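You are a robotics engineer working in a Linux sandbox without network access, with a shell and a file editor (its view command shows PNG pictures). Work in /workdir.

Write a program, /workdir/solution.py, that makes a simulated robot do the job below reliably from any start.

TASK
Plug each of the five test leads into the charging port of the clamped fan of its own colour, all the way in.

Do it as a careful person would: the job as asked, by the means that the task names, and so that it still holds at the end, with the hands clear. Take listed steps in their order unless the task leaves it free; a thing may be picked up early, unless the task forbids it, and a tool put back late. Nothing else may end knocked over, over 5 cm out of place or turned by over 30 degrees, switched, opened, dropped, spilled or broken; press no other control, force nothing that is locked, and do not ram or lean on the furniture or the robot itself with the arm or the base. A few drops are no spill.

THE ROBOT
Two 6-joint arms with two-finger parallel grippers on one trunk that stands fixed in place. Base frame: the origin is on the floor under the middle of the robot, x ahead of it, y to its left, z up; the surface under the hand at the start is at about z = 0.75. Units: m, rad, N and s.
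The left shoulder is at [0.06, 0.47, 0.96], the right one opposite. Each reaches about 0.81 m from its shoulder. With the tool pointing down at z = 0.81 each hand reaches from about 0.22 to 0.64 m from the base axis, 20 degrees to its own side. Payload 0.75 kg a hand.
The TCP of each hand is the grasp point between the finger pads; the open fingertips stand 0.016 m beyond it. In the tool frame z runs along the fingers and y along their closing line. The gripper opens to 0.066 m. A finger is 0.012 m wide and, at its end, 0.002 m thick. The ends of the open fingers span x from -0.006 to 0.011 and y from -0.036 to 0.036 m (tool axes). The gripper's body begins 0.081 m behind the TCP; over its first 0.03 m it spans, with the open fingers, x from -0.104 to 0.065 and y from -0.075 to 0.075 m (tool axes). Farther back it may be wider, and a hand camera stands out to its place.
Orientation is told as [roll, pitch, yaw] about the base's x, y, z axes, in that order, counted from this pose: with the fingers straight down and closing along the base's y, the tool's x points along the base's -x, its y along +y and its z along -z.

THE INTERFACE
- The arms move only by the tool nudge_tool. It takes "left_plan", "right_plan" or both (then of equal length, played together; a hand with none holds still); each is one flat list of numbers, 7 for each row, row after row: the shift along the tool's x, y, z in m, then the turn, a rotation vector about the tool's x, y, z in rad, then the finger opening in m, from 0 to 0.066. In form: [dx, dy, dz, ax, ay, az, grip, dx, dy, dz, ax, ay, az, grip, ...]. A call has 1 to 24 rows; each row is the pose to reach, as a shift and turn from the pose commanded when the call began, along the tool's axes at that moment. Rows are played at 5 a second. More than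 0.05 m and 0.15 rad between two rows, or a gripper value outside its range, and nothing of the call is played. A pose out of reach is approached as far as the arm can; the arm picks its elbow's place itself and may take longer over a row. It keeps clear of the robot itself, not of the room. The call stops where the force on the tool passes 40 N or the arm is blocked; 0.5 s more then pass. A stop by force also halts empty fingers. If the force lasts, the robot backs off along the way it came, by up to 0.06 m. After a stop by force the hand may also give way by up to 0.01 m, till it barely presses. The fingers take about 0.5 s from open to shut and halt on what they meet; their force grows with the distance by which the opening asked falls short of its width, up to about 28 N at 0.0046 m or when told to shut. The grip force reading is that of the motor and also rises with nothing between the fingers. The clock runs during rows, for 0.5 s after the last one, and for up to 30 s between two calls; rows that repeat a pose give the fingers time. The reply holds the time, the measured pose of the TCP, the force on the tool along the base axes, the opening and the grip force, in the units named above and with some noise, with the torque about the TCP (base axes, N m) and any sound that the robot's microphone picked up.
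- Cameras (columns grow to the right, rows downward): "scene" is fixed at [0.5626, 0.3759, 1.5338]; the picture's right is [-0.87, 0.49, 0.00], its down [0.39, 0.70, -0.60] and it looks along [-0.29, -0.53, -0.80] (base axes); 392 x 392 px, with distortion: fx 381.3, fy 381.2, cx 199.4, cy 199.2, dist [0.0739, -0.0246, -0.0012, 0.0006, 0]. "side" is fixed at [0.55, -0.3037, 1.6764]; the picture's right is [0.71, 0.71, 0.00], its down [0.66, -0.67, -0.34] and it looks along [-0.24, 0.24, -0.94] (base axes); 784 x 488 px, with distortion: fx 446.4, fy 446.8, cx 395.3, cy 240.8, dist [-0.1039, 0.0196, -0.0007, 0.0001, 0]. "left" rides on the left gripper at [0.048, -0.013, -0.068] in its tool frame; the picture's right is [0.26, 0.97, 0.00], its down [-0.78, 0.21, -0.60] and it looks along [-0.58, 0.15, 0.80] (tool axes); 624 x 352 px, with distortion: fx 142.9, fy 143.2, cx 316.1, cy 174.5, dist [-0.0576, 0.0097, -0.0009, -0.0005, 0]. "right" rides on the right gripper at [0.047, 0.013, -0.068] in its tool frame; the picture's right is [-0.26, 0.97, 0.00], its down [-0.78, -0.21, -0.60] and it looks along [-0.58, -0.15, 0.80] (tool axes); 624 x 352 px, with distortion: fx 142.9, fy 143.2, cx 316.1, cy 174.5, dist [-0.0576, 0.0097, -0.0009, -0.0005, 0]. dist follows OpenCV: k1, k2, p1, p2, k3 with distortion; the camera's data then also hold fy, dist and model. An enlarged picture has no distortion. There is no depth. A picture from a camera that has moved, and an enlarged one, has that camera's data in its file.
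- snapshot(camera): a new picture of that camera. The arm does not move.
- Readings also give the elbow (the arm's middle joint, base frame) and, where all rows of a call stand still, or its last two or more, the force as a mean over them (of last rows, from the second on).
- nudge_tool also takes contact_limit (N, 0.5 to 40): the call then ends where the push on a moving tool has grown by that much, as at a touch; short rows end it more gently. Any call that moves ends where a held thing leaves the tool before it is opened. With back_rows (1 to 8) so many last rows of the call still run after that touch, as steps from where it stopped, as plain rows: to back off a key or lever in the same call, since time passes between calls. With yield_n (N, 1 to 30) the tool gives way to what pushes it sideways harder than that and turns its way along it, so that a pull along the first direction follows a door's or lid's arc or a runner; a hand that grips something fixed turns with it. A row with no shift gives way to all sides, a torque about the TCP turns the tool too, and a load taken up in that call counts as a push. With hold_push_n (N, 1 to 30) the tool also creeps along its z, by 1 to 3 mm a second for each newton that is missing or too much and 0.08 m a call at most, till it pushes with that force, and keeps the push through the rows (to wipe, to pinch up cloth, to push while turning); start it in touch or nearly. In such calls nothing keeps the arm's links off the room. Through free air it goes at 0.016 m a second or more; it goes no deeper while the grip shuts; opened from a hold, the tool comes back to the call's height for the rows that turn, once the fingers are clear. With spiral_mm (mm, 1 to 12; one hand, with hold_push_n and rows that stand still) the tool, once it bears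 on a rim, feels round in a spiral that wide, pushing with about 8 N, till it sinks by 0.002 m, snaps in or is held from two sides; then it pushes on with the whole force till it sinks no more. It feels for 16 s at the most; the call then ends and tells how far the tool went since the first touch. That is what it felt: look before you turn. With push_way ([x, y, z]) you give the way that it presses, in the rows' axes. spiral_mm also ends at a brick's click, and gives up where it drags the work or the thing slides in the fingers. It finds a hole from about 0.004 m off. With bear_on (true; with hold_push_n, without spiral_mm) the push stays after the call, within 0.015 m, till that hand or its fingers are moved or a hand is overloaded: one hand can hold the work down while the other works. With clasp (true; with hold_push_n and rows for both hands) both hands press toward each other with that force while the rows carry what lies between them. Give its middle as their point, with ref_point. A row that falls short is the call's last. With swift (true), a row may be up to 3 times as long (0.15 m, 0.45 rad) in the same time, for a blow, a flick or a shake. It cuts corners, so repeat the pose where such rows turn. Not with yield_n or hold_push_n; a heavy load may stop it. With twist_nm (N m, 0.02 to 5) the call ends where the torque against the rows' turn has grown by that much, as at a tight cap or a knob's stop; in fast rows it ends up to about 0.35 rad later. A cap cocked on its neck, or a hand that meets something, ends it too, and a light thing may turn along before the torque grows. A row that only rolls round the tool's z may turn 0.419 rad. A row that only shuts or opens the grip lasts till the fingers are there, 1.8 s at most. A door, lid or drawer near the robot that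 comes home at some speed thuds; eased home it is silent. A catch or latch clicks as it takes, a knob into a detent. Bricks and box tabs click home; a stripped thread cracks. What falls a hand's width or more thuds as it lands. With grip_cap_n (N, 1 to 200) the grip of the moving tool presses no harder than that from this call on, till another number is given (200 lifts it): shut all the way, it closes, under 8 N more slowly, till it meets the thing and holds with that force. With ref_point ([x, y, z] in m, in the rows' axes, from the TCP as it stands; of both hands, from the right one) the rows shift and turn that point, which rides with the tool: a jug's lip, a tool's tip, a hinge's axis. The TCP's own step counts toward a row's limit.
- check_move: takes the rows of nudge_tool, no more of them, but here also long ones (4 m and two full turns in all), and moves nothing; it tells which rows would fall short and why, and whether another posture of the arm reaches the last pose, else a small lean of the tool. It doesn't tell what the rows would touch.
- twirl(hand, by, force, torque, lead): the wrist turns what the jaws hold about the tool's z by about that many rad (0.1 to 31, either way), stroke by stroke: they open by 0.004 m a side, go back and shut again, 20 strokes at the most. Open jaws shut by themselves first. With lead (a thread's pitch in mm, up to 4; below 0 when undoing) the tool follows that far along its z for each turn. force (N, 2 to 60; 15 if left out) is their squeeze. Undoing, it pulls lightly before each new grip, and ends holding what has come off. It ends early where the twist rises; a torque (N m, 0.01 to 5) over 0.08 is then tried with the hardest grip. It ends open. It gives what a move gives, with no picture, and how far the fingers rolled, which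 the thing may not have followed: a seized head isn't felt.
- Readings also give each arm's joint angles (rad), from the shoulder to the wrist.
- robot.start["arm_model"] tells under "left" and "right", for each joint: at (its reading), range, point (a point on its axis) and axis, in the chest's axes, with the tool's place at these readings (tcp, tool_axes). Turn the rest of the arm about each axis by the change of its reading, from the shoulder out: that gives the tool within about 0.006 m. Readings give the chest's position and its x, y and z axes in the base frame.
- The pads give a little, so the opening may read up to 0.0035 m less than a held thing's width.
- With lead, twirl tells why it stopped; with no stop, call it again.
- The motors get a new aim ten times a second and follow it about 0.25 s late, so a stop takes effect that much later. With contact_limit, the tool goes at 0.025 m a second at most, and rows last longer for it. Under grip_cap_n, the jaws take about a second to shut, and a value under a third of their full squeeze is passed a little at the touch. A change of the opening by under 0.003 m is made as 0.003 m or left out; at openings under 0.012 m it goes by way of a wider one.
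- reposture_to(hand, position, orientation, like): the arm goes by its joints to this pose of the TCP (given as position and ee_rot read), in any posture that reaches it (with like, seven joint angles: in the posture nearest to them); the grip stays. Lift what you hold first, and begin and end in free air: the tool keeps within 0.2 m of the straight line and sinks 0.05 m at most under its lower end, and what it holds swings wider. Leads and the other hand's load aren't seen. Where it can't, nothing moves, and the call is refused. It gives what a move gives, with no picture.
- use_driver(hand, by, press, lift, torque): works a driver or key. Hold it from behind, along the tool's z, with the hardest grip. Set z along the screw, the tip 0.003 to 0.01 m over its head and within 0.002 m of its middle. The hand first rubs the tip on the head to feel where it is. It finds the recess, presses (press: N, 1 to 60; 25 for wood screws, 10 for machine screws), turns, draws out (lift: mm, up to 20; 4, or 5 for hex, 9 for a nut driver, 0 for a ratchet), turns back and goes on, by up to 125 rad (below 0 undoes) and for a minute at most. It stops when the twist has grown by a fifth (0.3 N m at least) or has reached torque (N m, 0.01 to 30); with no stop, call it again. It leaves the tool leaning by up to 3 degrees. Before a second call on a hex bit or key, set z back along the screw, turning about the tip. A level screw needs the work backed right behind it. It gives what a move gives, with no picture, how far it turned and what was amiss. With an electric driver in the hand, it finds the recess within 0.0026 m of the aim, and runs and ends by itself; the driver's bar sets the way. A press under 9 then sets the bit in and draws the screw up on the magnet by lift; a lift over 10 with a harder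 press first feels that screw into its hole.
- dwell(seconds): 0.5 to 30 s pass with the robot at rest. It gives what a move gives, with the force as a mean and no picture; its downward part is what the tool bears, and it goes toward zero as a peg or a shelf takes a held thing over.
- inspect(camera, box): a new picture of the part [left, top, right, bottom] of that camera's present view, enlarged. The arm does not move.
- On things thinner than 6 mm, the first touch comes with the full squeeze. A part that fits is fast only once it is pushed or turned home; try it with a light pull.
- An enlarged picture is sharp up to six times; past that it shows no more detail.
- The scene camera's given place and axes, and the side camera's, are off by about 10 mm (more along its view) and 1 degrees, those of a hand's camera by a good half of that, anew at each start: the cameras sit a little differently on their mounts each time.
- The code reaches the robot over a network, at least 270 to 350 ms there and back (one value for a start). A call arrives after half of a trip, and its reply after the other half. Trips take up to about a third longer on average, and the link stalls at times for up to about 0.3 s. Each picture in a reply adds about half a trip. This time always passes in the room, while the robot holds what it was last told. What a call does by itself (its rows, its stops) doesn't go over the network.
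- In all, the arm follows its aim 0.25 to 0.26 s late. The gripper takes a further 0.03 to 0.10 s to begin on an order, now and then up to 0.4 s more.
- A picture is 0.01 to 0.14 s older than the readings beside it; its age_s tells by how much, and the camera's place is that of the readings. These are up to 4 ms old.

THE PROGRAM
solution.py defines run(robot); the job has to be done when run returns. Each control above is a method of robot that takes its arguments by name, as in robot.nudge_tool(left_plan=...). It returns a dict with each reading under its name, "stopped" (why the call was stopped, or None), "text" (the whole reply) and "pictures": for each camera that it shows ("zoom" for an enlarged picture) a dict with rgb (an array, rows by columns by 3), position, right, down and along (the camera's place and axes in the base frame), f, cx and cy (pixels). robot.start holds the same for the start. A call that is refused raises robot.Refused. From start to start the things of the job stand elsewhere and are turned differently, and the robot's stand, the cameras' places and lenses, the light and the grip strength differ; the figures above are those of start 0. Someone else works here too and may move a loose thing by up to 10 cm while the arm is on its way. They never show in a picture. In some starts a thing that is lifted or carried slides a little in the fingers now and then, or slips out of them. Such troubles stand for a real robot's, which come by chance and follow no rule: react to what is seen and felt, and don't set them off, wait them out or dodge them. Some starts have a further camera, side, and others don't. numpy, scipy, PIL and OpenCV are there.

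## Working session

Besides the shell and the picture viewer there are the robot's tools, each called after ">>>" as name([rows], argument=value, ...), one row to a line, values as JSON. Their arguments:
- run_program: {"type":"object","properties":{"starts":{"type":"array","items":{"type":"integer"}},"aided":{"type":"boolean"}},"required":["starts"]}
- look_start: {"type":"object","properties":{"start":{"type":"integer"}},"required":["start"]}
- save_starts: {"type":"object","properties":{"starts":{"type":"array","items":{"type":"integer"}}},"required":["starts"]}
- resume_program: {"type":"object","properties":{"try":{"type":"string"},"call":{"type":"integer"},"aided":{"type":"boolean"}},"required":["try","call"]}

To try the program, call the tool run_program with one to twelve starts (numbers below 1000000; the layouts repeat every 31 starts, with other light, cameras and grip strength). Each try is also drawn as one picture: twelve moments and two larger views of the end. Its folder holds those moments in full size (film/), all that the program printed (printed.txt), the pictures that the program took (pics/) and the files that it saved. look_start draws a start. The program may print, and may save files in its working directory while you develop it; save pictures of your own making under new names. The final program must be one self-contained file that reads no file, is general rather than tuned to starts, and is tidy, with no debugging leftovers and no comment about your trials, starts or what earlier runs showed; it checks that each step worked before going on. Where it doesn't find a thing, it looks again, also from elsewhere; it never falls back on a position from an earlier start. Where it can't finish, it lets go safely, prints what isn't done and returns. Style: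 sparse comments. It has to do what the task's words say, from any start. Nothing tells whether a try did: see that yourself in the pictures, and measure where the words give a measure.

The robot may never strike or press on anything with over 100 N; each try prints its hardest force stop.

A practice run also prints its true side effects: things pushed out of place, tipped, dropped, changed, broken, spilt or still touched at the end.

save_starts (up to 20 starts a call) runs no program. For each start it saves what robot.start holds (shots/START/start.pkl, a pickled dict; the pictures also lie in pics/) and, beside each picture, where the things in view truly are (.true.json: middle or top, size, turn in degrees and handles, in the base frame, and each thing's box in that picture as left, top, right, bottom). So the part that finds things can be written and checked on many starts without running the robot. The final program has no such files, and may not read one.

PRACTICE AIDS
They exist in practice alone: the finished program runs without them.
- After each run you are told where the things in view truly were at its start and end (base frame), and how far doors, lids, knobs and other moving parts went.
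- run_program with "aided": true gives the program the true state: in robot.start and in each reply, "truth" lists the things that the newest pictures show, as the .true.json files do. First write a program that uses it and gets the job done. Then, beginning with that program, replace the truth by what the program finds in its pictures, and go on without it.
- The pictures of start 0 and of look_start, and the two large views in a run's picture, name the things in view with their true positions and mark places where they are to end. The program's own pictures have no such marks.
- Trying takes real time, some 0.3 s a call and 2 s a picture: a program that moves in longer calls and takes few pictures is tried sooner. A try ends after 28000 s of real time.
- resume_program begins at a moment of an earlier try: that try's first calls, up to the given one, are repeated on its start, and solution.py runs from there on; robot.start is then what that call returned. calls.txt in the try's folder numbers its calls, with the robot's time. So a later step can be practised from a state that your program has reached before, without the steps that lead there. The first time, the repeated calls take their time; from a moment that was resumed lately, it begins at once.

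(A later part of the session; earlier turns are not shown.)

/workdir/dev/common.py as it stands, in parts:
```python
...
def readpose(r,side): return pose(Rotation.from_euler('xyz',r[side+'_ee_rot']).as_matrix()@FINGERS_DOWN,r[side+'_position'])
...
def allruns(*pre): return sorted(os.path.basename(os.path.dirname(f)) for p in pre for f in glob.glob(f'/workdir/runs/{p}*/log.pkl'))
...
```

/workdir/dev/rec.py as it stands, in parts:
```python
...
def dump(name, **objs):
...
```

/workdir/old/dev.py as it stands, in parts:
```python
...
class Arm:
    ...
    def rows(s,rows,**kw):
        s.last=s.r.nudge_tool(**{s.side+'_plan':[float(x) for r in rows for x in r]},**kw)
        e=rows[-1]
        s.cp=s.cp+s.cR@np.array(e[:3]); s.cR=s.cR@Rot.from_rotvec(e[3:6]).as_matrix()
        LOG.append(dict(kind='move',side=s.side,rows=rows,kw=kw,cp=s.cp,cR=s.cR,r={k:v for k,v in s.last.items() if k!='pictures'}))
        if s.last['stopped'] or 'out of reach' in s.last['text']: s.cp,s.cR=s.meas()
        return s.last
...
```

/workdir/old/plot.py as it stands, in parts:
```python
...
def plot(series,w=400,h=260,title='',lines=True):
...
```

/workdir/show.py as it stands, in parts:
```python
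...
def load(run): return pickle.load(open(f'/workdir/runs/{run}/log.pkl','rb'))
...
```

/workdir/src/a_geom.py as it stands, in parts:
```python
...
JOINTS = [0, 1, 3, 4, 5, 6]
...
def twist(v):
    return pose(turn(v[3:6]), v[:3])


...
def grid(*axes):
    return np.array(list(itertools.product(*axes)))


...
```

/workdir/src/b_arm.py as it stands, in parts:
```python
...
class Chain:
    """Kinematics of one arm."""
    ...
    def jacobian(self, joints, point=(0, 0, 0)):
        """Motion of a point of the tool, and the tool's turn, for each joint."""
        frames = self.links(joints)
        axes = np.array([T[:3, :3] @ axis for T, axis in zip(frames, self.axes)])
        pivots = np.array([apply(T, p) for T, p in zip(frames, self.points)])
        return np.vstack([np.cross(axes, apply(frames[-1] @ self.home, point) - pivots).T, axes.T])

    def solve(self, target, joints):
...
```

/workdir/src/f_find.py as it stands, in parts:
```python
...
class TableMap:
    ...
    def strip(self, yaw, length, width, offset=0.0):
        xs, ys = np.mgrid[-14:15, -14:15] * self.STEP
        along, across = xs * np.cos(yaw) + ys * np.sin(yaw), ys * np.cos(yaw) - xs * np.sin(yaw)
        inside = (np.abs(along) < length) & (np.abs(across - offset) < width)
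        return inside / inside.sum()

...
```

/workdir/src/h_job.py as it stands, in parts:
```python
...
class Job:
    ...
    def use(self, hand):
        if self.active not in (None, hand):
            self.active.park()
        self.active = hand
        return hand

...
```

```bash
cd /workdir && cat src/f_find.py; cat dev/t_push.py dev/common.py dev/rec.py dev/main.py build.sh brief.sh; ls dev runs
```

```text
# ---------------------------------------------------------------- colours and overviews

def tones(rgb, level):
    """Logarithmic redness, blueness and brightness against the given level."""
    red, green, blue = np.moveaxis(np.log(rgb + 10), -1, 0)
    return np.stack([red - green, blue - green, green - np.log(level + 10)], -1)


def likeness(tone, colour):
    low, high = COLOURS[colour]
    inside = np.minimum(tone - low, high - tone) / [0.08, 0.08, 0.25]
    return np.clip(inside + 0.5, 0, 1).prod(-1).astype(np.float32)


def top_view(view, camera, xs, ys, height):
    """The picture laid onto a level plane (rows along x), and the pixel that each point came from."""
    points = np.stack(np.broadcast_arrays(xs[:, None], ys, height), -1)
    seen = apply(inverse(camera), points)
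    uv = view.project(seen)
    uv[seen[..., 2] < 0.3 * np.linalg.norm(seen, axis=-1)] = -9
    return view.sample(uv), uv


def find_fans(view, camera):
    """The fans' colours from right to left and the rough places of their ports, or None."""
    step = 0.003
    xs, ys = np.arange(0.22, 0.72, step), np.arange(-0.42, 0.42, step)
    rgb, uv = top_view(view, camera, xs, ys, TABLE + PORT_HEIGHT + HANDLE[2] / 2)
    tone = tones(rgb, np.median(view.rgb[:view.size[1] // 3, :, 1]))
    maps = []
    for colour in COLOURS:
        like = likeness(tone, colour) * view.holds(uv)
        handle = cv2.blur(like, (8, 13), anchor=(4, 0))
        ahead = np.maximum(cv2.blur(like, (8, 6), anchor=(4, 5)), 1.5 * cv2.blur(like, (8, 24), anchor=(4, 23)))
        flanks = (np.roll(handle, 13, 1) + np.roll(handle, -13, 1)) / 2
        maps.append(np.maximum(handle - 0.5 * np.roll(ahead, 4, 0) - 0.5 * flanks, 0))
    maps = np.array(maps)
    near = np.array([cv2.dilate(m, np.ones((3, 3), np.uint8)) for m in maps])
    best = (0.0,)
    for scale, yaw in itertools.product(np.arange(0.8, 1.25, 0.06), np.arange(-0.36, 0.37, 0.06)):
        places = np.round(np.outer(np.arange(-2, 3), [-np.sin(yaw), np.cos(yaw)]) * scale * PORT_PITCH / step).astype(int)
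        stack = np.array([np.roll(near, -place, (1, 2)) for place in places])
        total = stack.max(0).sum(0) + stack.max(1).sum(0)
        middle = np.unravel_index(total.argmax(), total.shape)
        table = stack[:, :, middle[0], middle[1]]
        order = linear_sum_assignment(-table)[1]
        if table[range(5), order].sum() > best[0]:
            best = (table[range(5), order].sum(), table[range(5), order].min(), order, places + middle)
    if best[0] == 0 or best[1] < 0.15:
        return None
    ports = []
    for index, (row, column) in zip(*best[2:]):
        rows, columns = np.indices(maps[index].shape)
        weights = maps[index] ** 6 * (np.hypot(rows - row, columns - column) < 6)
        ports.append([np.average(xs[rows], weights=weights), np.average(ys[columns], weights=weights),
                      TABLE + PORT_HEIGHT])
    return [list(COLOURS)[index] for index in best[2]], np.array(ports), best[1]


class TableMap:
    """The table in front of the fans, from above, in the fixture's frame."""

    STEP = 0.0015

    def __init__(self, view, camera, mount, filled):
        self.xs, self.ys = np.arange(-0.21, 0.1, self.STEP), np.arange(-0.36, 0.36, self.STEP)
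        height = 0.005 - PORT_HEIGHT
        rgb, uv = top_view(view, camera, self.xs, self.ys, height)
        points = np.stack(np.broadcast_arrays(self.xs[:, None], self.ys, height), -1)
        rays = points - camera[:3, 3]
        at_face = camera[:3, 3] - rays * camera[0, 3] / np.maximum(rays[..., :1], 1e-3)
        behind_fans = (points[..., 0] > 0) & (at_face[..., 2] > -0.019) & (np.abs(at_face[..., 1]) < 0.24)
        in_box = (points[..., 0] > GROMMET[0] - 0.003) & (np.abs(points[..., 1]) < 0.23)
        in_tool = rays @ camera[:3, :3] @ mount[:3, :3].T
        edge = FINGERTIP + 0.008 * X - mount[:3, 3]
        behind_hand = in_tool[..., 0] * edge[2] < in_tool[..., 2] * edge[0]
        steep = -rays[..., 2] > 0.55 * np.linalg.norm(rays, axis=-1)
        self.seen = view.holds(uv) & steep & ~(behind_fans | in_box | behind_hand)
        at_ports = camera[:3, 3] - rays * camera[2, 3] / rays[..., 2:]
        for index in filled:
            self.seen &= (at_ports[..., 0] < -0.027) | (np.abs(at_ports[..., 1] - (index - 2) * PORT_PITCH) > 0.01)
        work = self.seen & (points[..., 0] > -0.12) & (np.abs(points[..., 1]) < 0.25)
        level = np.median(rgb[work, 1]) if work.any() else 128
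        tone = tones(rgb, level)
        self.like = {colour: likeness(tone, colour) * self.seen for colour in COLOURS}
        table = cv2.medianBlur(rgb[..., 1].astype(np.uint8), 31)
        bright, not_green = tones(rgb, table)[..., 2] - 0.06, tone[..., :2].max(-1) + 0.13
        glare = np.clip(np.minimum(bright, not_green) / 0.08, 0, 1) * self.seen
        self.light = np.max([glare] + [self.like[colour] for colour in ("pink", "yellow", "blue")], 0)

    def shapes(self, mask, count):
        """Patches of a plug's shape, best first, as (score, row, column, yaw)."""
        yaws, scores = np.arange(-8, 8) * np.pi / 16, []
        for yaw in yaws:
            body, *flanks = (cv2.filter2D(mask, -1, self.strip(yaw, 0.011, half, offset))
                             for offset, half in ((0, 0.0052), (-0.0125, 0.003), (0.0125, 0.003)))
            scores.append(body - 0.5 * np.max(flanks, 0) - 0.5 * np.mean(flanks, 0))
        score, best = np.max(scores, 0) - 0.25 * (self.xs[:, None] < -0.14), np.argmax(scores, 0)
        for _ in range(count):
            row, column = np.unravel_index(score.argmax(), score.shape)
            if score[row, column] > 0.3:
                yield score[row, column], row, column, yaws[best[row, column]]
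            cv2.circle(score, (int(column), int(row)), 14, 0, -1)

    def strip(self, yaw, length, width, offset=0.0):
        xs, ys = np.mgrid[-14:15, -14:15] * self.STEP
        along, across = xs * np.cos(yaw) + ys * np.sin(yaw), ys * np.cos(yaw) - xs * np.sin(yaw)
        inside = (np.abs(along) < length) & (np.abs(across - offset) < width)
        return inside / inside.sum()

    def plugs(self, colours):
        """Likely plugs of these colours, as (score, colour, pose); a plug's direction may be reversed.

        Glare can turn a coloured plug white, so white counts a little for the other light colours too."""
        for mask, group in ((self.like["black"], ["black"]), (self.light, ["pink", "yellow", "blue", "white"])):
            for score, row, column, yaw in self.shapes(mask, 3 + len(group)):
                patch = self.strip(yaw, 0.015, 0.008)
                signs = {colour: cv2.filter2D(self.like[colour], -1, patch)[row, column] for colour in group}
                white = signs.get("white", 0.0)
                signs = {colour: 0.06 * white * ("white" in colours) if colour == "white" else sign + 0.015 * white
                         for colour, sign in signs.items()}
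                for colour in set(group) & set(colours):
                    belief = min(1.0, 2 * signs[colour] / (sum(signs.values()) + 0.005))
                    yield score * belief, colour, lying_at(self.xs[row], self.ys[column], yaw)

    def cords(self):
        """How much of each colour (rows) leaves each grommet (columns)."""
        rows = (self.xs > GROMMET[0] - 0.04) & (self.xs < GROMMET[0] - 0.008)
        return np.array([[self.like[colour][rows][:, np.abs(self.ys - grommet(index)[1]) < 0.008].max(1).mean()
                          for index in range(5)] for colour in COLOURS])


def grommet(index):
    return GROMMET + (index - 2) * PORT_PITCH * Y
import re,sys,glob,numpy as np
def traces(pre):
  for d in sorted(g for p in pre for g in glob.glob(f'/workdir/runs/{p}_*')):
    T=[];who=''
    for l in open(d+'/full.txt'):
        n,t=l.rstrip().split('] ',1); w=t.split(); v=[float(x) for x in re.findall(r'-?\d+\.?\d*',t)]
        if w[0]=='TAKE': who=w[1][:3]+' '+w[2][0]
        if w[0]=='held': T=[]
        elif re.match(r'\d+\.\d$',w[0]): T.append(v[:4]+[int(n[1:])])
        elif w[0]=='push': yield d[-10:].lstrip('/'),who,w[1]=='True','snap' in t,np.array(T)
if __name__=='__main__':
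  for run,who,ok,snap,T in traces(sys.argv[1:]):
    k=np.argmax(T[:,0]>0) if T[:,0].max()>0 else len(T)
    s=' '.join(f'{T[T[:,0]==p][-1,1]:.1f}' for p in np.unique(T[:,0]))
    j=np.argmax(T[:,1]>-1.0); lat=lambda r:f'({r[2]:.1f},{r[3]:.1f})'
    ten=T[T[:,0]<=7.5][-1]
    print(run[1:3]+run[-1],who,'S' if snap else 'o' if ok else 'F',len(T),lat(T[j]),lat(T[k-1]),lat(ten),'|',s)
import sys,glob,pickle,time
sys.path.insert(0,'/workdir')
for _f in sorted(glob.glob('/workdir/src/*.py')): exec(compile(open(_f).read(),_f,'exec'))
from show import load
from mont import mont
np.set_printoptions(precision=4,suppress=True,linewidth=170)
def readpose(r,side): return pose(Rotation.from_euler('xyz',r[side+'_ee_rot']).as_matrix()@FINGERS_DOWN,r[side+'_position'])
def bgr(v,gamma=1.0): return cv2.cvtColor((255*(np.clip(v.rgb if hasattr(v,'rgb') else v,0,255)/255)**gamma).astype(np.uint8),cv2.COLOR_RGB2BGR)
def poly(im,uv,col=(0,0,255),closed=True): cv2.polylines(im,[np.round(np.asarray(uv)*16).astype(np.int32)],closed,col,1,16,4)
def dots(im,uv,col=(0,0,255),r=1):
    for p in np.reshape(uv,(-1,2)): cv2.circle(im,tuple(np.round(p*16).astype(int).tolist()),int(r*16),col,-1,16,4)
def label(im,t,y=18,s=0.6): cv2.putText(im,t,(4,y),0,s,(0,255,255),1,16)
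_s=open('/workdir/dev/rec.py').read(); exec(_s[:_s.index('_look = Arm.look')])
def pics(run,tags=None):
    return [(i,e) for i,e in enumerate(load(run)) if e['name'] in ('inspect','snapshot') and (tags is None or e['tag'] in tags)]
def pview(e): return View(next(iter(e['r']['pictures'].values())))
def state(run,name='state.pkl'):
    st=undump(open(f'/workdir/runs/{run}/{name}','rb').read()); P=[pview(e) for i,e in pics(run)]
    def fill(o):
        if isinstance(o,View):
            for p in P:
                if np.allclose(p.read,o.read,atol=1e-7) and np.allclose(p.c,o.c) and np.allclose(p.f,o.f): o.rgb=p.rgb; P.remove(p); break
        elif isinstance(o,(list,tuple)):
            for x in o: fill(x)
    for v in st.values(): fill(v)
    if 'S' in st: st['S'].arm=st['A']
    return st
def draw_plug(v,T,blockers=(),k=2,size=(460,540),gamma=1.0):
    im=cv2.resize(bgr(v,gamma),None,fx=k,fy=k,interpolation=cv2.INTER_CUBIC); p,n=plug_edges(v,T,4); uv=v.project(apply(T,p))
    dots(im,uv[clear_of(blockers,uv,2)]*k+(k-1)/2,(0,0,255),1)
    return cv2.getRectSubPix(im,size,tuple(map(float,v.project(apply(T,(-.016,0,0)))*k)))
def shots(runs,tags):
    import os
    for run in runs:
        f=f'/workdir/runs/{run}/ctx.pkl'; C=pickle.load(open(f,'rb')) if os.path.exists(f) else {}
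        for i,e in pics(run,tags):
            c=C.get(i) or e.get('ctx')
            if c is None: continue
            v=pview(e); v.width=c['width']; c=dict(c,run=run,i=i,view=v,truth=e['r'].get('truth'),tag=e['tag']); yield c
_ORG={}
def origin(run):
    if run not in _ORG:
        for e in load(run):
            t=tru(e['r'].get('truth'),'white test lead')
            if t: g=max(t['corners'],key=lambda p:p[0]); _ORG[run]=np.array([g[0]-.05,g[1]-.02,.8165]); break
    return _ORG[run]
def true_plug(c,colour):
    t=tru(c['truth'],colour+' plug')
    if t: return pose(turn(np.radians(t['yaw']+90)*Z),np.array(t['centre'])-origin(c['run']))@pose(position=-PLUG_MIDDLE)
def allruns(*pre): return sorted(os.path.basename(os.path.dirname(f)) for p in pre for f in glob.glob(f'/workdir/runs/{p}*/log.pkl'))
import os


import pickle, time, sys, base64, zlib
np.set_printoptions(precision=4, suppress=True, linewidth=170)
LOG = []
class Rec:
    def __init__(s, robot):
        s._r = robot; s.start = robot.start; s.Refused = robot.Refused; s.n = 0; s.truth = robot.start.get('truth'); s.tag = ''
        LOG.append(dict(name='start', kw={}, r=robot.start, tag=''))
    def __getattr__(s, name):
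        f = getattr(s._r, name)
        def call(**kw):
            r = f(**kw); s.n += 1
            if r.get('truth'): s.truth = r['truth']
            fr = sys._getframe(1); names = []
            while fr and len(names) < 7: names.append(fr.f_code.co_name); fr = fr.f_back
            tag = next((n for n in names if n not in ('look', '_hook', 'look_at', 'play', 'go', 'call')), '')
            LOG.append(dict(name=name, kw=kw, r=r, tag=s.tag or tag))
            if name == 'nudge_tool' and [l for l in extra(r) if not l.startswith('stops so far')]: log('   !', tag, *extra(r))
            return r
        return call
REC = []
def log(*a, level=1):
    t = ' '.join(str(x) for x in a); n = REC[0].n if REC else 0
    open('full.txt', 'a').write(f'[{n}] {t}\n')
def save(): pickle.dump(LOG, open('log.pkl', 'wb'))
def tru(T, name):
    for t in T or []:
        if t['name'] == name: return t
def mm(v): return np.round(np.asarray(v) * 1000, 1)
def extra(r): return [l for l in r['text'].split('\n') if not l.startswith(('left_', 'right_', 'chest', 'clock')) and 'joints allow' not in l]
def dump(name, **objs):
    for o in objs.values():
        if isinstance(o, Arm): o._robot, o.robot = o.robot, None
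    import copy
    def plain(o):
        if isinstance(o, (Arm, Chain, View, Survey)): return ('obj', type(o).__name__, {k: plain(v) for k, v in o.__dict__.items() if k not in ('robot', '_robot', 'arm', 'rgb', 'reply')})
        if isinstance(o, (list, tuple)): return type(o)(plain(v) for v in o)
        return o
    pickle.dump({k: plain(v) for k, v in objs.items()}, open(name, 'wb'))
    for o in objs.values():
        if isinstance(o, Arm): o.robot = o._robot
def undump(data):
    def build(o):
        if isinstance(o, tuple) and len(o) == 3 and isinstance(o[0], str) and o[0] == 'obj':
            n = globals()[o[1]].__new__(globals()[o[1]]); n.__dict__.update({k: build(v) for k, v in o[2].items()}); return n
        if isinstance(o, (list, tuple)): return type(o)(build(v) for v in o)
        return o
    return {k: build(v) for k, v in pickle.loads(data).items()}
_look = Arm.look
def _hook(arm, *a, **k):
    v = _look(arm, *a, **k); fr = sys._getframe(1); loc = {}
    for _ in range(4):
        for key in ('self', 'plug', 'colour', 'index'):
            if fr and key in fr.f_locals: loc.setdefault(key, fr.f_locals[key])
        fr = fr and fr.f_back
    h = loc.pop('self')
    if getattr(h, 'survey', None): LOG[-1]['ctx'] = dict(dict(camera=h.local(arm.camera(v)), mount=arm.mount, width=v.width, frame=h.survey.frame, held=h.held, side=arm.side, colour=h.colour), **loc)
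    return v
final_run = run
def run(robot):
    Arm.look = _hook
    R = Rec(robot); REC.append(R)
    try: main(R)
    finally: save()
def main(R):
    final_run(R)
#!/bin/bash
# usage: build.sh [dev/exp.py]  -> solution.py
cd /workdir
if [ -z "$1" ]; then cat src/*.py > solution.py; else cat src/*.py dev/rec.py "$@" > solution.py; fi
python3 -m py_compile solution.py
#!/bin/bash
# usage: brief.sh RUNPREFIX  -> compact digest of each start
for d in /workdir/runs/$1_start*; do echo "== $(basename $d)"; python3 - $d <<'P'
import sys,re
out=[]
for l in open(sys.argv[1]+'/full.txt'):
    n,t=l.rstrip().split('] ',1); n=n[1:]; w=t.split()
    nums=lambda s:[float(x) for x in re.findall(r'-?\d+\.?\d*',s)]
    if w[0] in('TAKE',): out.append(f"\n{n}:{w[1]} {w[2][0]}{w[4]} {'in' if abs(nums(t)[-1])<1 else 'mv'}")
    elif w[0]=='lying': out.append(f"L{w[1]}")
    elif w[0]=='pick': v=nums(t); out.append(f"P({v[0]:.0f},{v[1]:.0f},{v[2]:.0f} w{v[3]*1000:.1f})")
    elif w[0]=='held': v=nums(t); out.append(f"H{w[1]}"+(f"[dx{v[1]:.0f} dz{v[3]:.0f} p{v[5]:.0f}]" if max(abs(v[1]),abs(v[3]))>2.5 or abs(v[5])>120 else ''))
    elif w[0]=='push': v=nums(t); out.append(('OK' if w[1]=='True' else 'FAIL')+f"({v[0]},{v[1]},{v[2]})"+('' if 'snap' in t or w[1]!='True' else 'nosnap')+('' if 'sighted' in t else 'u'))
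    elif w[0]=='seated': v=nums(t); out.append(f"S{w[1][:2]}{w[2]}/{v[2]}")
    elif w[0]=='sight' and (w[1]!='True' or max(map(abs,nums(t)))>2.5): out.append(t.replace(' ',''))
    elif w[0]=='!' and 'snap' not in t: out.append(f"\n  {n} "+re.sub(r'stops so far: \d+, the hardest at \d+ N','',t).strip()[:110]+'\n')
    elif w[0] in('TROUBLE','FIXTURE','ERR'): out.append(f"\n  {n} "+t[:100])
    elif w[0] in('left','right'): out.append(f"{w[0]} {w[6]}/{w[7]}")
    elif w[0]=='fingers': out.append('F'+t[8:t.index(']')+1].replace('np.float64',''))
print(' '.join(out))
P
done
dev:
common.py
e1.py
e2.py
e3.py
e4.py
e5.py
e6.py
ed.py
main.py
rec.py
replay.py
t_block.py
t_close.py
t_col.py
t_crop.py
t_fans.py
t_geo.py
t_held.py
t_k.py
t_k2.py
t_lying.py
t_map.py
t_mount.py
t_push.py
t_scan.py
t_seat.py
t_tip.py

runs:
002_start0
003_start0
004_start0
005_start0
006_start0
007_start0
008_start0
009_start0
009_start1
009_start2
010_start0
011_start0
011_start8
012_start0
012_start4
012_start7
013_start0
013_start1
013_start10
013_start11
013_start2
013_start3
013_start4
013_start5
013_start6
013_start7
013_start8
013_start9
014_start0
014_start3
014_start6
014_start7
015_start0
016_start0
017_start0
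018_start0
019_start1
019_start2
019_start3
020_start1
020_start3
020_start5
020_start7
021_start1
022_start1
023_start1
023_start2
023_start3
023_start4
023_start6
023_start8
```

```bash
cd /workdir && cat dev/t_k2.py dev/t_block.py; python3 -m dev.t_push 023
```

```text
exec(open('/workdir/dev/common.py').read())
import matplotlib
from dev.common import *
for run in allruns(*sys.argv[1:]):
    L=load(run); C={s:Chain(L[0]['r'],s) for s in ('left','right')}; aim={s:readpose(L[0]['r'],s) for s in C}; top={}
    for i,e in enumerate(L):
        if e['name']!='nudge_tool': continue
        s=next(iter(e['kw']))[:-5]; rows=np.array(e['kw'][s+'_plan']).reshape(-1,7); r=e['r']; new=aim[s]@twist(rows[-1,:6]); rd=readpose(r,s)
        q=C[s].solve(rd,np.array(r[s+'_joint angles'])[JOINTS]); d=difference(rd,new); dq=C[s].solve(new,q)-q
        if r['stopped'] or ('snap' in r['text'] and norm(d[:3])>.052): print(run,i,s[0],len(rows),'STOP' if r['stopped'] else 'snap',mm(norm(d[:3])),mm(d[:3]),round(norm(d[3:]),3),dq.round(3),round(C[s].stretch(new),3),'prev',mm(norm(difference(rd,aim[s])[:3])))
        aim[s]=rd if r['stopped'] or 'out of reach' in r['text'] else new
231 blu r S 22 (-0.7,0.2) (0.2,0.1) (0.0,-0.1) | -0.5 0.2 1.9 2.5 3.2 4.0 6.5
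231 whi r F 15 (0.8,0.7) (0.7,0.1) (-2.1,-1.6) | -0.8 0.9 1.0 1.2 1.2
231 whi r F 18 (1.9,1.8) (-1.6,-0.7) (-3.1,-1.4) | -0.5 0.8 0.9 1.1 1.2
231 whi r S 22 (1.4,2.2) (0.5,0.3) (0.0,0.2) | -0.5 1.0 1.7 2.2 3.4 4.1 7.3
231 bla l S 19 (-2.3,-0.1) (-1.2,-0.2) (1.4,-0.6) | 1.7 1.6 2.7 3.2 4.1 6.0 8.9
231 pin l S 21 (0.2,-0.0) (0.2,-0.0) (-0.2,-0.0) | 1.5 2.1 2.5 2.9 3.9 4.6 8.1
231 yel r S 16 (0.0,-0.7) (0.5,-0.2) (0.2,-0.2) | -0.4 1.1 1.4 1.5 2.4 4.0 7.9
232 blu r S 19 (0.7,-0.4) (0.1,-0.4) (-0.6,-0.8) | -0.4 1.8 2.8 3.2 4.0 8.2
232 whi r F 21 (-2.1,-1.0) (2.1,-0.3) (1.6,-0.4) | 1.0 1.1 1.2 1.3 1.4
232 whi r S 23 (2.8,5.0) (0.1,-0.4) (-0.3,-0.4) | -0.4 0.0 0.9 2.2 3.7 4.1 4.5 7.8
232 bla l S 25 (0.7,0.1) (-0.4,-0.7) (1.5,-0.6) | 0.8 1.3 2.2 2.2 2.2 2.6 3.4 8.7
232 pin l S 16 (-0.2,0.1) (-0.7,-0.0) (-1.0,0.1) | 0.4 1.0 1.1 1.3 3.3 6.8
232 yel r S 24 (1.7,-0.2) (-0.3,-0.3) (0.9,-0.6) | 0.6 1.0 1.4 2.0 2.4 4.0 4.2 7.7
233 blu r S 20 (-0.4,-0.5) (-0.4,-0.3) (0.8,-0.3) | 0.2 0.9 1.7 2.0 2.7 3.9 4.5 4.9 8.3
233 whi r F 18 (-0.3,0.1) (0.7,-0.0) (1.0,-0.2) | 0.7 1.2 1.3 1.6 1.7
233 whi r S 23 (1.1,2.9) (0.7,0.1) (0.3,0.2) | -0.6 1.8 3.0 3.1 4.5 7.8
233 bla l F 23 (-0.2,-0.0) (-1.2,-1.4) (0.9,-1.1) | 1.4 1.7 2.2 2.4 2.5 2.7 2.7 3.4 5.6 5.8
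233 bla l F 18 (-0.1,1.1) (-0.4,2.2) (-0.6,2.0) | 1.1 1.1 1.3 1.4 1.4
233 bla l S 23 (0.7,0.3) (0.4,-0.3) (-1.1,-0.4) | -0.5 0.3 1.7 1.8 2.4 3.3 4.2 4.6 7.8
233 pin l S 19 (0.4,-0.3) (-0.5,-0.4) (-0.3,-0.1) | 0.1 0.5 1.8 2.5 3.4 4.1 4.5 8.0
233 yel r F 19 (1.6,0.1) (-4.2,-3.9) (-2.1,1.7) | 0.2 0.5 0.8 0.9 1.1
233 yel r F 17 (2.0,2.9) (0.7,0.6) (1.2,0.3) | 0.1 0.7 1.2 1.4 1.6
233 yel r S 19 (1.4,4.4) (0.4,0.6) (0.3,0.9) | -0.4 1.1 1.0 3.8 4.2 4.6 7.7
234 blu r S 18 (-0.5,-0.2) (0.1,-0.4) (0.3,-0.5) | 0.7 2.8 3.5 3.6 4.6 6.1 9.1
234 whi r S 20 (0.5,-0.2) (1.4,-0.5) (0.1,-0.5) | 1.3 1.5 2.2 2.7 3.3 4.0 8.3
234 bla l S 18 (0.2,0.4) (0.3,-0.1) (0.2,-0.2) | 0.1 1.9 2.6 3.5 4.0 8.4
234 pin l S 26 (-0.9,0.6) (-1.8,0.2) (-1.7,0.2) | 0.5 0.5 0.6 0.6 2.5 2.8 2.9 3.0 6.7
234 yel r o 19 (0.2,-0.2) (1.8,-1.1) (-2.3,-0.6) | 1.6 1.4 2.3 2.5 2.6 2.5 2.7 2.9 8.6
234 yel r o 22 (-0.1,-0.3) (1.3,1.7) (1.0,-1.4) | 2.1 3.3 3.6 3.7 5.7 6.3 6.6 18.2
236 blu r F 19 (1.6,-0.5) (1.5,-0.3) (0.8,-0.3) | -0.2 0.3 0.8 1.2 1.8
236 blu r S 19 (2.5,3.7) (-0.3,-0.5) (-0.4,-0.2) | -0.8 -0.6 1.1 2.0 2.6 4.2 7.5
236 whi l S 23 (-0.9,0.1) (2.5,-0.7) (-0.3,0.5) | 0.6 0.9 1.6 2.5 3.3 3.6 7.6
236 bla l S 24 (-2.3,0.6) (-1.2,-0.1) (0.3,-0.5) | 1.1 1.5 2.2 2.5 3.0 3.2 3.5 3.8 4.5 8.5
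236 pin l S 20 (0.0,-1.1) (0.0,-0.5) (0.2,-0.6) | 0.6 0.7 1.3 1.9 2.4 3.8 7.7
236 yel r F 20 (0.9,-0.2) (-3.3,-3.2) (-1.2,0.8) | 0.8 0.8 0.9 1.0 1.3
236 yel r S 20 (2.3,4.7) (0.2,-0.3) (-0.8,-0.2) | 0.1 0.5 1.2 2.1 2.8 4.5 7.6
238 blu r S 18 (1.2,0.6) (-0.5,-0.4) (-0.0,-0.2) | 0.1 1.6 2.4 3.3 3.6 4.5 7.6
238 whi r S 24 (-1.0,-0.5) (0.4,-0.6) (0.4,-0.3) | 0.3 0.7 1.6 2.1 3.6 4.5 7.7
238 yel r F 19 (2.2,0.7) (0.0,-0.6) (0.7,-0.2) | 0.5 1.8 2.6 2.9 3.4 5.0 5.2 5.1 6.2
238 pin l S 19 (-0.6,0.3) (-0.6,0.3) (-0.8,0.2) | -0.8 0.6 0.7 1.4 2.2 6.5
238 bla l S 25 (-0.1,-0.4) (-1.0,-0.2) (-0.7,-0.4) | 0.8 1.1 1.2 1.5 3.3 3.7 7.3
```

```bash
cd /workdir && cat > dev/t_joint.py <<'E'
from dev.common import *
def calls(run):
    L=load(run); C={s:Chain(L[0]['r'],s) for s in ('left','right')}; aim={s:readpose(L[0]['r'],s) for s in C}
    q={s:C[s].solve(aim[s],np.array(L[0]['r'][s+'_joint angles'])[JOINTS]) for s in C}; qa=dict(q); clock=0
    out=[]
    for i,e in enumerate(L):
        if e['name']!='nudge_tool': continue
        s=next(iter(e['kw']))[:-5]; rows=np.array(e['kw'][s+'_plan']).reshape(-1,7); r=e['r']; new=aim[s]@twist(rows[-1,:6]); rd=readpose(r,s)
        q1=C[s].solve(rd,np.array(r[s+'_joint angles'])[JOINTS]); a1=C[s].solve(new,q1)
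        bad=bool(r['stopped']) or 'out of reach' in r['text']
        out.append(dict(run=run,i=i,side=s,tag=e['tag'],rows=len(rows),q0=q[s],q1=q1,a0=qa[s],a1=a1,bad=bad,J=C[s].jacobian(q1,(0,0,0)),read=rd,aim=new,force=np.array(r[s+'_wrist_force']),torque=np.array(r[s+'_wrist_torque']),clock=r['clock'],dt=r['clock']-clock,raw=np.array(r[s+'_joint angles']),snap='snap' in r['text'],grip=rows[-1,6]))
        clock=r['clock']; q[s]=q1; aim[s]=rd if bad else new; qa[s]=q1 if bad else a1
    return out
if __name__=='__main__':
    D={run:calls(run) for run in allruns('020','023','019')}
    pickle.dump(D,open('/workdir/v/calls.pkl','wb'))
    print({k:len(v) for k,v in D.items()})
E
python3 -m dev.t_joint; python3 - <<'E'
import pickle,numpy as np
np.set_printoptions(precision=1,suppress=True,linewidth=200)
D=pickle.load(open('/workdir/v/calls.pkl','rb'))
import collections
print(collections.Counter(c['tag'] for c in D['023_start1']))
import re
lines={int(l[1:l.index(']')]):l.strip() for l in open('/workdir/runs/023_start1/full.txt')}
n=0
for c in D['023_start1']:
    if 135<=c['i']<=205:
        f=lambda v:' '.join('%6.1f'%(x*1000) for x in v)
        print(c['i'],c['tag'][:5].ljust(5),c['rows'],'da',f(c['a1']-c['a0']),'| dq',f(c['q1']-c['q0']),'| lag',f(c['a1']-c['q1']), lines.get(c['i'],'')[5:35])
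E
```

```text
{'019_start1': 84, '019_start2': 110, '019_start3': 97, '020_start1': 329, '020_start3': 365, '020_start5': 397, '020_start7': 309, '023_start1': 342, '023_start2': 324, '023_start3': 422, '023_start4': 465, '023_start6': 348, '023_start8': 334}
Counter({'steer': 198, 'travel': 69, 'carry': 21, 'set_grip': 18, 'park': 9, 'relax': 9, 'grasp': 7, 'let_go': 7, 'find_fixture': 2, 'withdraw': 2})
135 trave 4 da  174.3  105.3 -250.6   43.5  189.3   89.8 | dq  173.5   90.8 -234.3   36.2  181.8   87.7 | lag    5.1    6.8   -8.6    8.7    0.1   -0.1 
136 trave 4 da  -42.4  124.7    9.9  -53.8 -135.9   39.0 | dq  -33.3  127.1   -1.1  -52.6 -130.5   43.0 | lag   -4.0    4.5    2.4    7.6   -5.3   -4.0 
138 trave 4 da  181.2   -7.0 -195.5   66.1  244.8   62.2 | dq  174.6  -18.2 -171.3   61.5  235.4   58.1 | lag    2.6   15.6  -21.8   12.3    4.1    0.1 
139 trave 6 da  -67.6  190.8   10.5  -71.3 -205.4   47.9 | dq  -64.2  205.8   -7.9  -68.5 -197.4   49.5 | lag   -0.8    0.7   -3.3    9.5   -3.9   -1.6 
141 grasp 2 da  -16.4   20.4   16.8  -12.5  -68.3  -88.8 | dq  -12.1   17.5    3.5   -8.5  -59.5  -78.2 | lag   -5.0    3.5   10.0    5.6  -12.7  -12.1 
142 steer 2 da   -1.0   -1.9    9.6   -0.4   -6.8   -0.4 | dq   -3.1    1.4    9.1    0.0  -11.7  -10.0 | lag   -2.9    0.2   10.4    5.1   -7.8   -2.6    0.0 [-5.6  0.4 17.4] [2. 2.
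143 steer 3 da   -2.9    8.9    0.2   -2.8   -8.2    3.1 | dq   -1.9    3.5    0.1   -1.6   -5.8    0.6 | lag   -4.0    5.6   10.5    3.9  -10.2   -0.0    0.0 [-4.8  0.6 15.9] [-0.  
144 steer 3 da   -2.6    9.1   -0.0   -3.0   -7.5    3.5 | dq   -3.4   10.0   -0.0   -6.1   -7.3    0.8 | lag   -3.2    4.7   10.5    7.0  -10.5    2.7    0.0 [-3.4 -0.5 11.6] [0. 1.
145 steer 3 da   -2.2   10.5   -3.2   -2.0   -6.6    3.7 | dq   -0.9    8.0    1.7   -6.0   -9.5    4.9 | lag   -4.5    7.2    5.6   11.0   -7.6    1.6    0.0 [-3.2 -0.8  7.8] [ 1. -
146 steer 3 da   -3.4   11.3   -6.1   -0.7   -5.0    1.6 | dq   -5.0   11.5    0.1    6.0   -2.8    2.6 | lag   -2.9    7.0   -0.6    4.3   -9.8    0.5    0.0 [-2.9 -3.5  2.3] [-2. -
147 steer 3 da   -2.0   10.3  -12.4   -0.1   -0.9   -2.4 | dq   -1.1    7.9   -9.7    4.6    1.8   -4.2 | lag   -3.8    9.4   -3.3   -0.4  -12.4    2.4    0.0 [-2.1 -2.   0.7] [-4. -
148 set_g 2 da   -0.0    0.0   -0.0    0.0    0.0   -0.0 | dq   -1.5    1.7   -2.0   -1.5   -8.8    1.5 | lag   -2.3    7.7   -1.3    1.1   -3.7    0.9  pick [-1.   0.1  0.6] 0.0113
149 carry 3 da   10.7  -56.0    6.3   16.8   45.9  -22.3 | dq    1.3  -30.0    1.3   14.0   44.6  -18.1 | lag    7.1  -18.3    3.7    3.9   -2.3   -3.3 
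151 carry 11 da  -76.0 -202.8  176.5   42.7   43.0   -2.7 | dq  -64.9 -205.5  168.0   54.2   49.3   -7.1 | lag   -4.0  -15.5   12.1   -7.6   -8.7    1.1 
153 steer 3 da   -8.5   -6.6   -0.7    2.9    1.7  -12.7 | dq  -10.3   -6.6    1.3    1.2    0.1  -16.0 | lag   -2.2  -15.5   10.1   -5.9   -7.1    4.3    0.0 [-15.9  -0.3  -1.6] [ 2
154 steer 3 da   -6.8    0.7   -6.0    2.6    0.8   -9.2 | dq   -5.2   -1.5    2.0   -5.2   -4.7   -1.0 | lag   -3.8  -13.3    2.1    1.9   -1.6   -3.9    0.0 [-13.6  -1.3  -1.1] [ 1
155 steer 3 da   -6.3    3.2   -9.4    4.6    2.5  -10.5 | dq   -5.5    0.7   -3.5    0.7    6.5   -7.5 | lag   -4.6  -10.8   -3.7    5.7   -5.6   -6.9    0.0 [-11.4  -2.9  -0.6] [-1
156 steer 3 da   -5.3    5.7  -12.0    4.8    1.3   -9.4 | dq   -5.3   -1.5  -10.7    6.7    2.7  -12.5 | lag   -4.7   -3.6   -5.0    3.8   -6.9   -3.8    0.0 [-8.5 -0.6  2.4] [-1. -
157 steer 3 da   -6.7    7.9   -6.5    1.3   -4.1   -6.2 | dq   -5.5    0.3   -9.8   -1.6   -2.0   -4.0 | lag   -5.9    4.0   -1.6    6.7   -9.1   -6.1    0.0 [-4.5  1.7  5.1] [-3. -
158 steer 3 da   -3.1    6.3    3.6   -0.8   -8.1    0.3 | dq   -2.2    5.8   -0.8   -1.4   -7.6   -0.6 | lag   -6.9    4.5    2.7    7.3   -9.6   -5.2    0.0 [-3.5  2.2  2.9] [-2. -
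159 steer 2 da   -3.4    2.7    3.4    0.7   -4.0   -1.9 | dq   -4.8    1.4    0.4    0.9   -7.8   -1.0 | lag   -5.5    5.8    5.7    7.1   -5.7   -6.2    0.0 [-1.8  2.3  2.3] [-1. -
160 steer 2 da   -3.1    2.3    2.0    1.1   -0.9   -3.5 | dq   -5.0    3.4   -0.6    4.6    0.2   -8.2 | lag   -3.6    4.7    8.3    3.6   -6.8   -1.5    0.0 [-0.8  0.8  0.7] [-1. -
161 steer 2 da   -0.6    1.1   -0.2    0.8    1.7   -1.6 | dq   -1.0    0.4    0.9    1.5   -3.0   -0.8 | lag   -3.2    5.4    7.2    2.8   -2.1   -2.3    0.0 [-0.7  0.9  0.3] [-0.  
162 steer 2 da   -0.4    0.6   -0.6    0.5    3.1   -1.8 | dq    0.1   -0.6    2.3   -2.1   -2.6    2.1 | lag   -3.8    6.6    4.3    5.5    3.6   -6.2    0.0 [-0.8  0.7  0.1] [0. 4.
163 steer 4 da  -13.7    1.1   -6.5   -4.8    3.4   -5.1 | dq   -7.3    3.5   -1.6    2.7   14.3  -12.0 | lag  -10.1    4.3   -0.7   -2.0   -7.3    0.7    2.5 [ 0.7 -4.1 -1.4] [-5. -
164 steer 3 da   -1.0    5.6  -14.0    3.8    5.4   -6.0 | dq    0.7    2.9   -5.5    0.8    8.3    1.3 | lag  -11.8    6.9   -9.2    1.0  -10.2   -6.6    2.5 [ 0.9 -4.2 -1.4] [-9. -
165 steer 4 da   -8.4    1.7  -11.5   -4.3    1.6   -1.4 | dq   -0.5    5.5  -10.8   10.4    8.0   -2.9 | lag  -19.7    3.2   -9.9  -13.8  -16.6   -5.0    5.0 [ 1.  -2.7 -1.7] [-11. 
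166 steer 4 da   -9.1   -1.4   -6.2   -7.8   -1.6   -0.9 | dq   -0.3    1.2   -3.0    2.5    2.3  -13.1 | lag  -28.4    0.5  -13.1  -24.1  -20.6    7.1    7.5 [ 1.2 -2.1 -1.6] [-15. 
167 steer 4 da   -9.5   -2.1   -4.6   -8.6   -2.8    2.7 | dq   -0.3    0.5   -1.6    1.7    1.2    4.9 | lag  -37.7   -2.1  -16.1  -34.4  -24.6    4.9  push False [ 1.2 -2.1 -1.5]  
168 relax 3 da   37.7    2.1   16.1   34.4   24.6   -4.9 | dq    1.7    0.7   -0.9   -2.5    3.1    5.3 | lag   -1.7   -0.7    0.9    2.5   -3.1   -5.3 
169 withd 4 da   30.8  -17.3   30.1   -9.6   -2.4   39.8 | dq   22.8   -2.3   21.0  -10.9    0.0   34.8 | lag    6.3  -15.6   10.0    3.7   -5.5   -0.2 
170 carry 4 da   11.3  -10.2   15.0  -12.1  -17.3   16.4 | dq   21.9  -18.3   24.5  -12.4  -11.3   18.3 | lag   -4.3   -7.6    0.4    4.0  -11.5   -2.2 
172 steer 3 da   -5.0   -1.2   -6.9    0.8   -1.0   -9.4 | dq   -8.3    0.2   -7.3    5.3   -6.9  -10.1 | lag   -0.9   -8.9    0.9   -0.4   -5.6   -1.4    0.0 [-14.1  -0.3  -1.6] [-1
173 steer 3 da   -6.0   -0.2   -3.5   -1.4   -2.0   -8.6 | dq   -5.2    0.2   -2.5   -1.0   -0.5   -6.8 | lag   -1.8   -9.4   -0.1   -0.8   -7.1   -3.3    0.0 [-11.7  -0.6  -1. ] [-2
174 steer 3 da   -5.9    1.5   -4.7   -0.8   -2.2   -8.1 | dq   -4.1   -1.2   -3.4   -1.8   -2.0  -10.5 | lag   -3.6   -6.7   -1.4    0.2   -7.4   -0.9    0.0 [-9.3  0.2  0.6] [-3. -
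175 steer 3 da   -6.7    3.4   -3.6   -0.8   -3.7   -6.1 | dq   -7.1    0.7   -5.9    1.1    0.2   -9.0 | lag   -3.2   -4.1    1.0   -1.7  -11.2    2.0    0.0 [-5.9  0.3  1.8] [-3. -
176 steer 2 da   -4.7    4.1   -1.3   -1.7   -5.1   -2.6 | dq   -5.3   -0.5   -2.2    1.8   -3.7   -5.2 | lag   -2.6    0.5    1.9   -5.2  -12.7    4.5    0.0 [-3.8  0.6  2.5] [-3. -
177 steer 2 da   -1.1    3.5    2.0   -3.2   -5.1    2.0 | dq   -1.6    1.9    0.1   -2.4   -7.3    1.7 | lag   -2.1    2.0    3.8   -5.9  -10.4    4.9    0.0 [-2.7  1.4  1.9] [-3. -
178 steer 2 da   -1.7    2.1    2.2   -2.2   -2.8    0.2 | dq   -1.5    0.6    1.1   -2.3   -6.6   -0.3 | lag   -2.3    3.6    4.9   -5.9   -6.6    5.3    0.0 [-1.9  1.9  1.6] [-2. -
179 steer 2 da   -2.1    1.6    2.0   -1.3   -0.8   -0.7 | dq   -2.0    0.8   -1.3   -2.4   -1.3    0.7 | lag   -2.4    4.4    8.2   -4.8   -6.2    3.9    0.0 [-0.6  1.9  1.8] [1. 0.
180 steer 2 da   -1.4    1.4    2.5   -0.7   -0.6   -0.7 | dq   -1.2    3.1   -0.0   -4.1   -2.8   -3.8 | lag   -2.6    2.7   10.7   -1.4   -3.9    6.9    0.0 [0.2 1.8 0.7] [0. 1. 2.
181 steer 2 da   -1.6    0.0    1.5    1.3    1.4   -1.0 | dq    0.8    1.0    1.8   -2.1   -0.3    3.1 | lag   -5.0    1.7   10.5    2.0   -2.2    2.7    0.0 [-0.2  1.2 -0. ] [-1.  
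182 steer 2 da   -1.3   -0.6    0.2    2.4    2.7   -2.2 | dq    0.0    0.0    0.0    0.0    0.0    0.0 | lag   -6.2    1.1   10.7    4.4    0.5    0.6    0.0 [-0.2  1.2 -0. ] [-1.  
183 steer 2 da   -1.3   -0.6    0.2    2.4    2.7   -2.2 | dq   -0.1   -0.2    0.4   -0.1   -0.2   -0.0 | lag   -7.3    0.7   10.5    6.9    3.4   -1.5    0.0 [-0.2  1.1 -0. ] [-0.  
184 steer 2 da   -1.2   -0.5   -0.0    2.4    2.8   -2.1 | dq   -4.1   -0.2   -0.0   10.1    8.9   -6.6 | lag   -4.5    0.4   10.5   -0.8   -2.8    2.9    0.0 [-0.5 -1.6 -0.7] [-1. -
185 steer 4 da  -11.0    1.3   -8.5   -6.0    2.0   -1.9 | dq   -4.1    0.3    0.2   -0.9    1.4    0.7 | lag  -11.4    1.4    1.8   -5.8   -2.2    0.3    2.5 [ 0.8 -3.3 -0.9] [-4. -
186 steer 3 da   -1.5    5.4  -11.9    2.6    4.2   -6.8 | dq   -0.8    2.5   -5.1    5.9    7.1   -2.0 | lag  -12.1    4.4   -5.0   -9.2   -5.2   -4.5    2.5 [ 0.8 -3.4 -1. ] [-8. -
187 steer 3 da   -8.0    1.4   -9.3   -7.1    1.0   -0.8 | dq    0.3    2.9   -3.7    1.3    3.7   -7.5 | lag  -20.5    2.9  -10.6  -17.6   -7.9    2.1    5.0 [ 0.9 -3.  -1.4] [-10. 
188 steer 3 da   -8.5   -0.1   -7.9   -7.3    0.1    0.9 | dq    2.1    2.5   -3.4   -4.6    5.5   12.7 | lag  -31.1    0.3  -15.1  -20.3  -13.4   -9.7    7.5 [ 1.1 -3.1 -1.4] [-14. 
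189 steer 4 da   -9.4   -0.6   -7.2   -5.9   -1.5   -3.3 | dq   -0.5    1.9   -4.1    3.3    5.2   -9.1 | lag  -40.1   -2.3  -18.3  -29.6  -20.1   -3.9  push False [ 1.2 -2.9 -1.5]  
190 relax 3 da   40.1    2.3   18.3   29.6   20.1    3.9 | dq    1.1    1.5   -3.3    2.9    4.6   -0.6 | lag   -1.1   -1.5    3.3   -2.9   -4.6    0.6 
191 withd 4 da   31.1  -17.1   29.7   -9.8   -1.7   40.2 | dq   23.6   -0.2   18.8  -14.5    1.7   36.5 | lag    6.3  -18.5   14.2    1.8   -8.0    4.3 
192 carry 4 da    9.7   -9.7   12.9   -5.6  -19.2    9.5 | dq   19.4  -14.2   21.1   -8.7  -22.9   17.3 | lag   -3.4  -14.0    6.1    4.9   -4.2   -3.4 
194 steer 3 da   -7.3   -6.7   -3.7    3.9    3.4  -11.5 | dq   -6.3   -1.2   -0.7    5.0    5.9  -14.0 | lag   -4.5  -19.4    3.1    3.8   -6.7   -1.0    0.0 [-15.1  -1.8  -3.9] [-1
195 steer 3 da   -5.3   -3.5   -7.8    3.0    3.1   -8.1 | dq   -7.9   -3.4   -5.9    6.8    5.7   -7.6 | lag   -2.0  -19.5    1.2    0.0   -9.3   -1.5    0.0 [-12.2  -2.5  -1.4] [ 1
196 steer 3 da   -4.6    1.4   -8.2    0.3   -0.7   -6.3 | dq   -0.2   -1.4   -5.4   -3.1    1.3    0.1 | lag   -6.3  -16.7   -1.5    3.5  -11.2   -7.9    0.0 [-10.6  -0.8   0.8] [-1
197 steer 3 da   -6.4    2.9   -4.4    0.0   -4.5   -6.3 | dq  -10.1    0.2   -8.7    5.4   -6.7  -13.2 | lag   -2.6  -14.1    2.8   -1.9   -9.1   -1.1    0.0 [-6.   1.2  2.8] [ 0.  
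198 steer 2 da   -5.2    3.3    0.8   -2.7   -6.0   -2.4 | dq   -4.2   -0.1   -0.9   -1.3   -3.1   -1.4 | lag   -3.7  -10.7    4.5   -3.2  -11.9   -2.1    0.0 [-4.1  1.1  3.2] [-2. -
199 steer 2 da   -1.6    2.6    3.1   -3.1   -5.4    1.2 | dq   -1.6   -0.2   -0.8   -2.1   -6.1   -0.4 | lag   -3.6   -7.9    8.4   -4.2  -11.3   -0.5    0.0 [-2.8  2.2  3.7] [-0.  
200 steer 2 da   -2.5    2.6    4.4   -2.8   -4.9    0.5 | dq   -1.2   -0.8    1.4   -4.4   -7.3    0.3 | lag   -4.9   -4.6   11.3   -2.6   -9.0   -0.3    0.0 [-1.7  2.9  4.1] [ 1.  
201 steer 3 da   -3.2    2.9    4.5   -1.6   -3.6   -0.3 | dq   -4.8    0.8    7.4   -4.0  -11.7   -1.1 | lag   -3.3   -2.5    8.4   -0.3   -0.8    0.5    0.0 [-0.6  1.4  2.2] [1. 3.
202 steer 2 da   -0.9    2.2   -0.4    0.9    3.0   -1.0 | dq    0.4   -0.2    1.2   -5.4    5.2    2.8 | lag   -4.6   -0.0    6.8    6.0   -3.0   -3.3    0.0 [-0.4 -0.1  2.2] [-1.  
203 steer 2 da   -0.4    3.7   -3.1    2.9    2.5   -1.8 | dq   -0.5    2.2    1.3    6.1    7.5   -2.0 | lag   -4.5    1.5    2.5    2.8   -8.0   -3.0    0.0 [-1.8 -2.4  0.4] [-3. -
204 steer 2 da    1.0    3.5   -7.5    2.6    3.8   -2.2 | dq   -0.1    2.1   -4.9    1.2    3.2    0.1 | lag   -3.4    2.8   -0.1    4.2   -7.4   -5.3    0.0 [-1.2 -1.7  0.7] [-4. -
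205 steer 2 da    0.3    2.7   -5.2    2.0    2.0   -2.5 | dq    0.4    3.3   -5.2    2.1    2.6    0.2 | lag   -3.5    2.2   -0.1    4.1   -8.0   -8.1    0.0 [-1.  -0.7  0.5] [-4. -
```

```bash
cd /workdir && cat > dev/t_joint2.py <<'E'
import pickle,numpy as np,re,sys
import matplotlib; matplotlib.use('Agg'); import matplotlib.pyplot as plt
D=pickle.load(open('/workdir/v/calls.pkl','rb'))
def free(run):
    lines={}
    for l in open(f'/workdir/runs/{run}/full.txt'): lines.setdefault(int(l[1:l.index(']')]),l.split('] ',1)[1])
    out=[]
    for c in D[run]:
        if c['tag']!='steer' or c['bad']: continue
        t=lines.get(c['i'],''); v=[float(x) for x in re.findall(r'-?\d+\.?\d*',t)]
        if not re.match(r'\s*\d+\.\d \[',t): continue
        c['push']=v[0]; c['pos']=np.array(v[1:4]); c['grasp']=c['grip']>0.01
        if v[0]==0 and ((not c['grasp'] and v[1]<-0.5 and abs(v[3])<6) or (c['grasp'] and v[3]>2)): out.append(c)
    return out
if __name__=='__main__':
    fig,ax=plt.subplots(2,6,figsize=(18,7))
    for r,side in enumerate(('right','left')):
        for run in D:
            C=[c for c in free(run) if c['side']==side]
            if not C: continue
            drive=np.array([c['a1']-c['q0'] for c in C])*1000; dq=np.array([c['q1']-c['q0'] for c in C])*1000
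            for j in range(6): ax[r,j].plot(drive[:,j],dq[:,j],'.',ms=2.5)
        for j in range(6): ax[r,j].set_xlim(-30,30); ax[r,j].set_ylim(-20,20); ax[r,j].grid()
    plt.tight_layout(); plt.savefig('/workdir/v/a.png',dpi=80)
E
python3 -m dev.t_joint2
```

```text
Traceback (most recent call last):
  File "/workdir/dev/t_joint2.py", line 2, in <module>
    import matplotlib; matplotlib.use('Agg'); import matplotlib.pyplot as plt
    ^^^^^^^^^^^^^^^^^
ModuleNotFoundError: No module named 'matplotlib'
```

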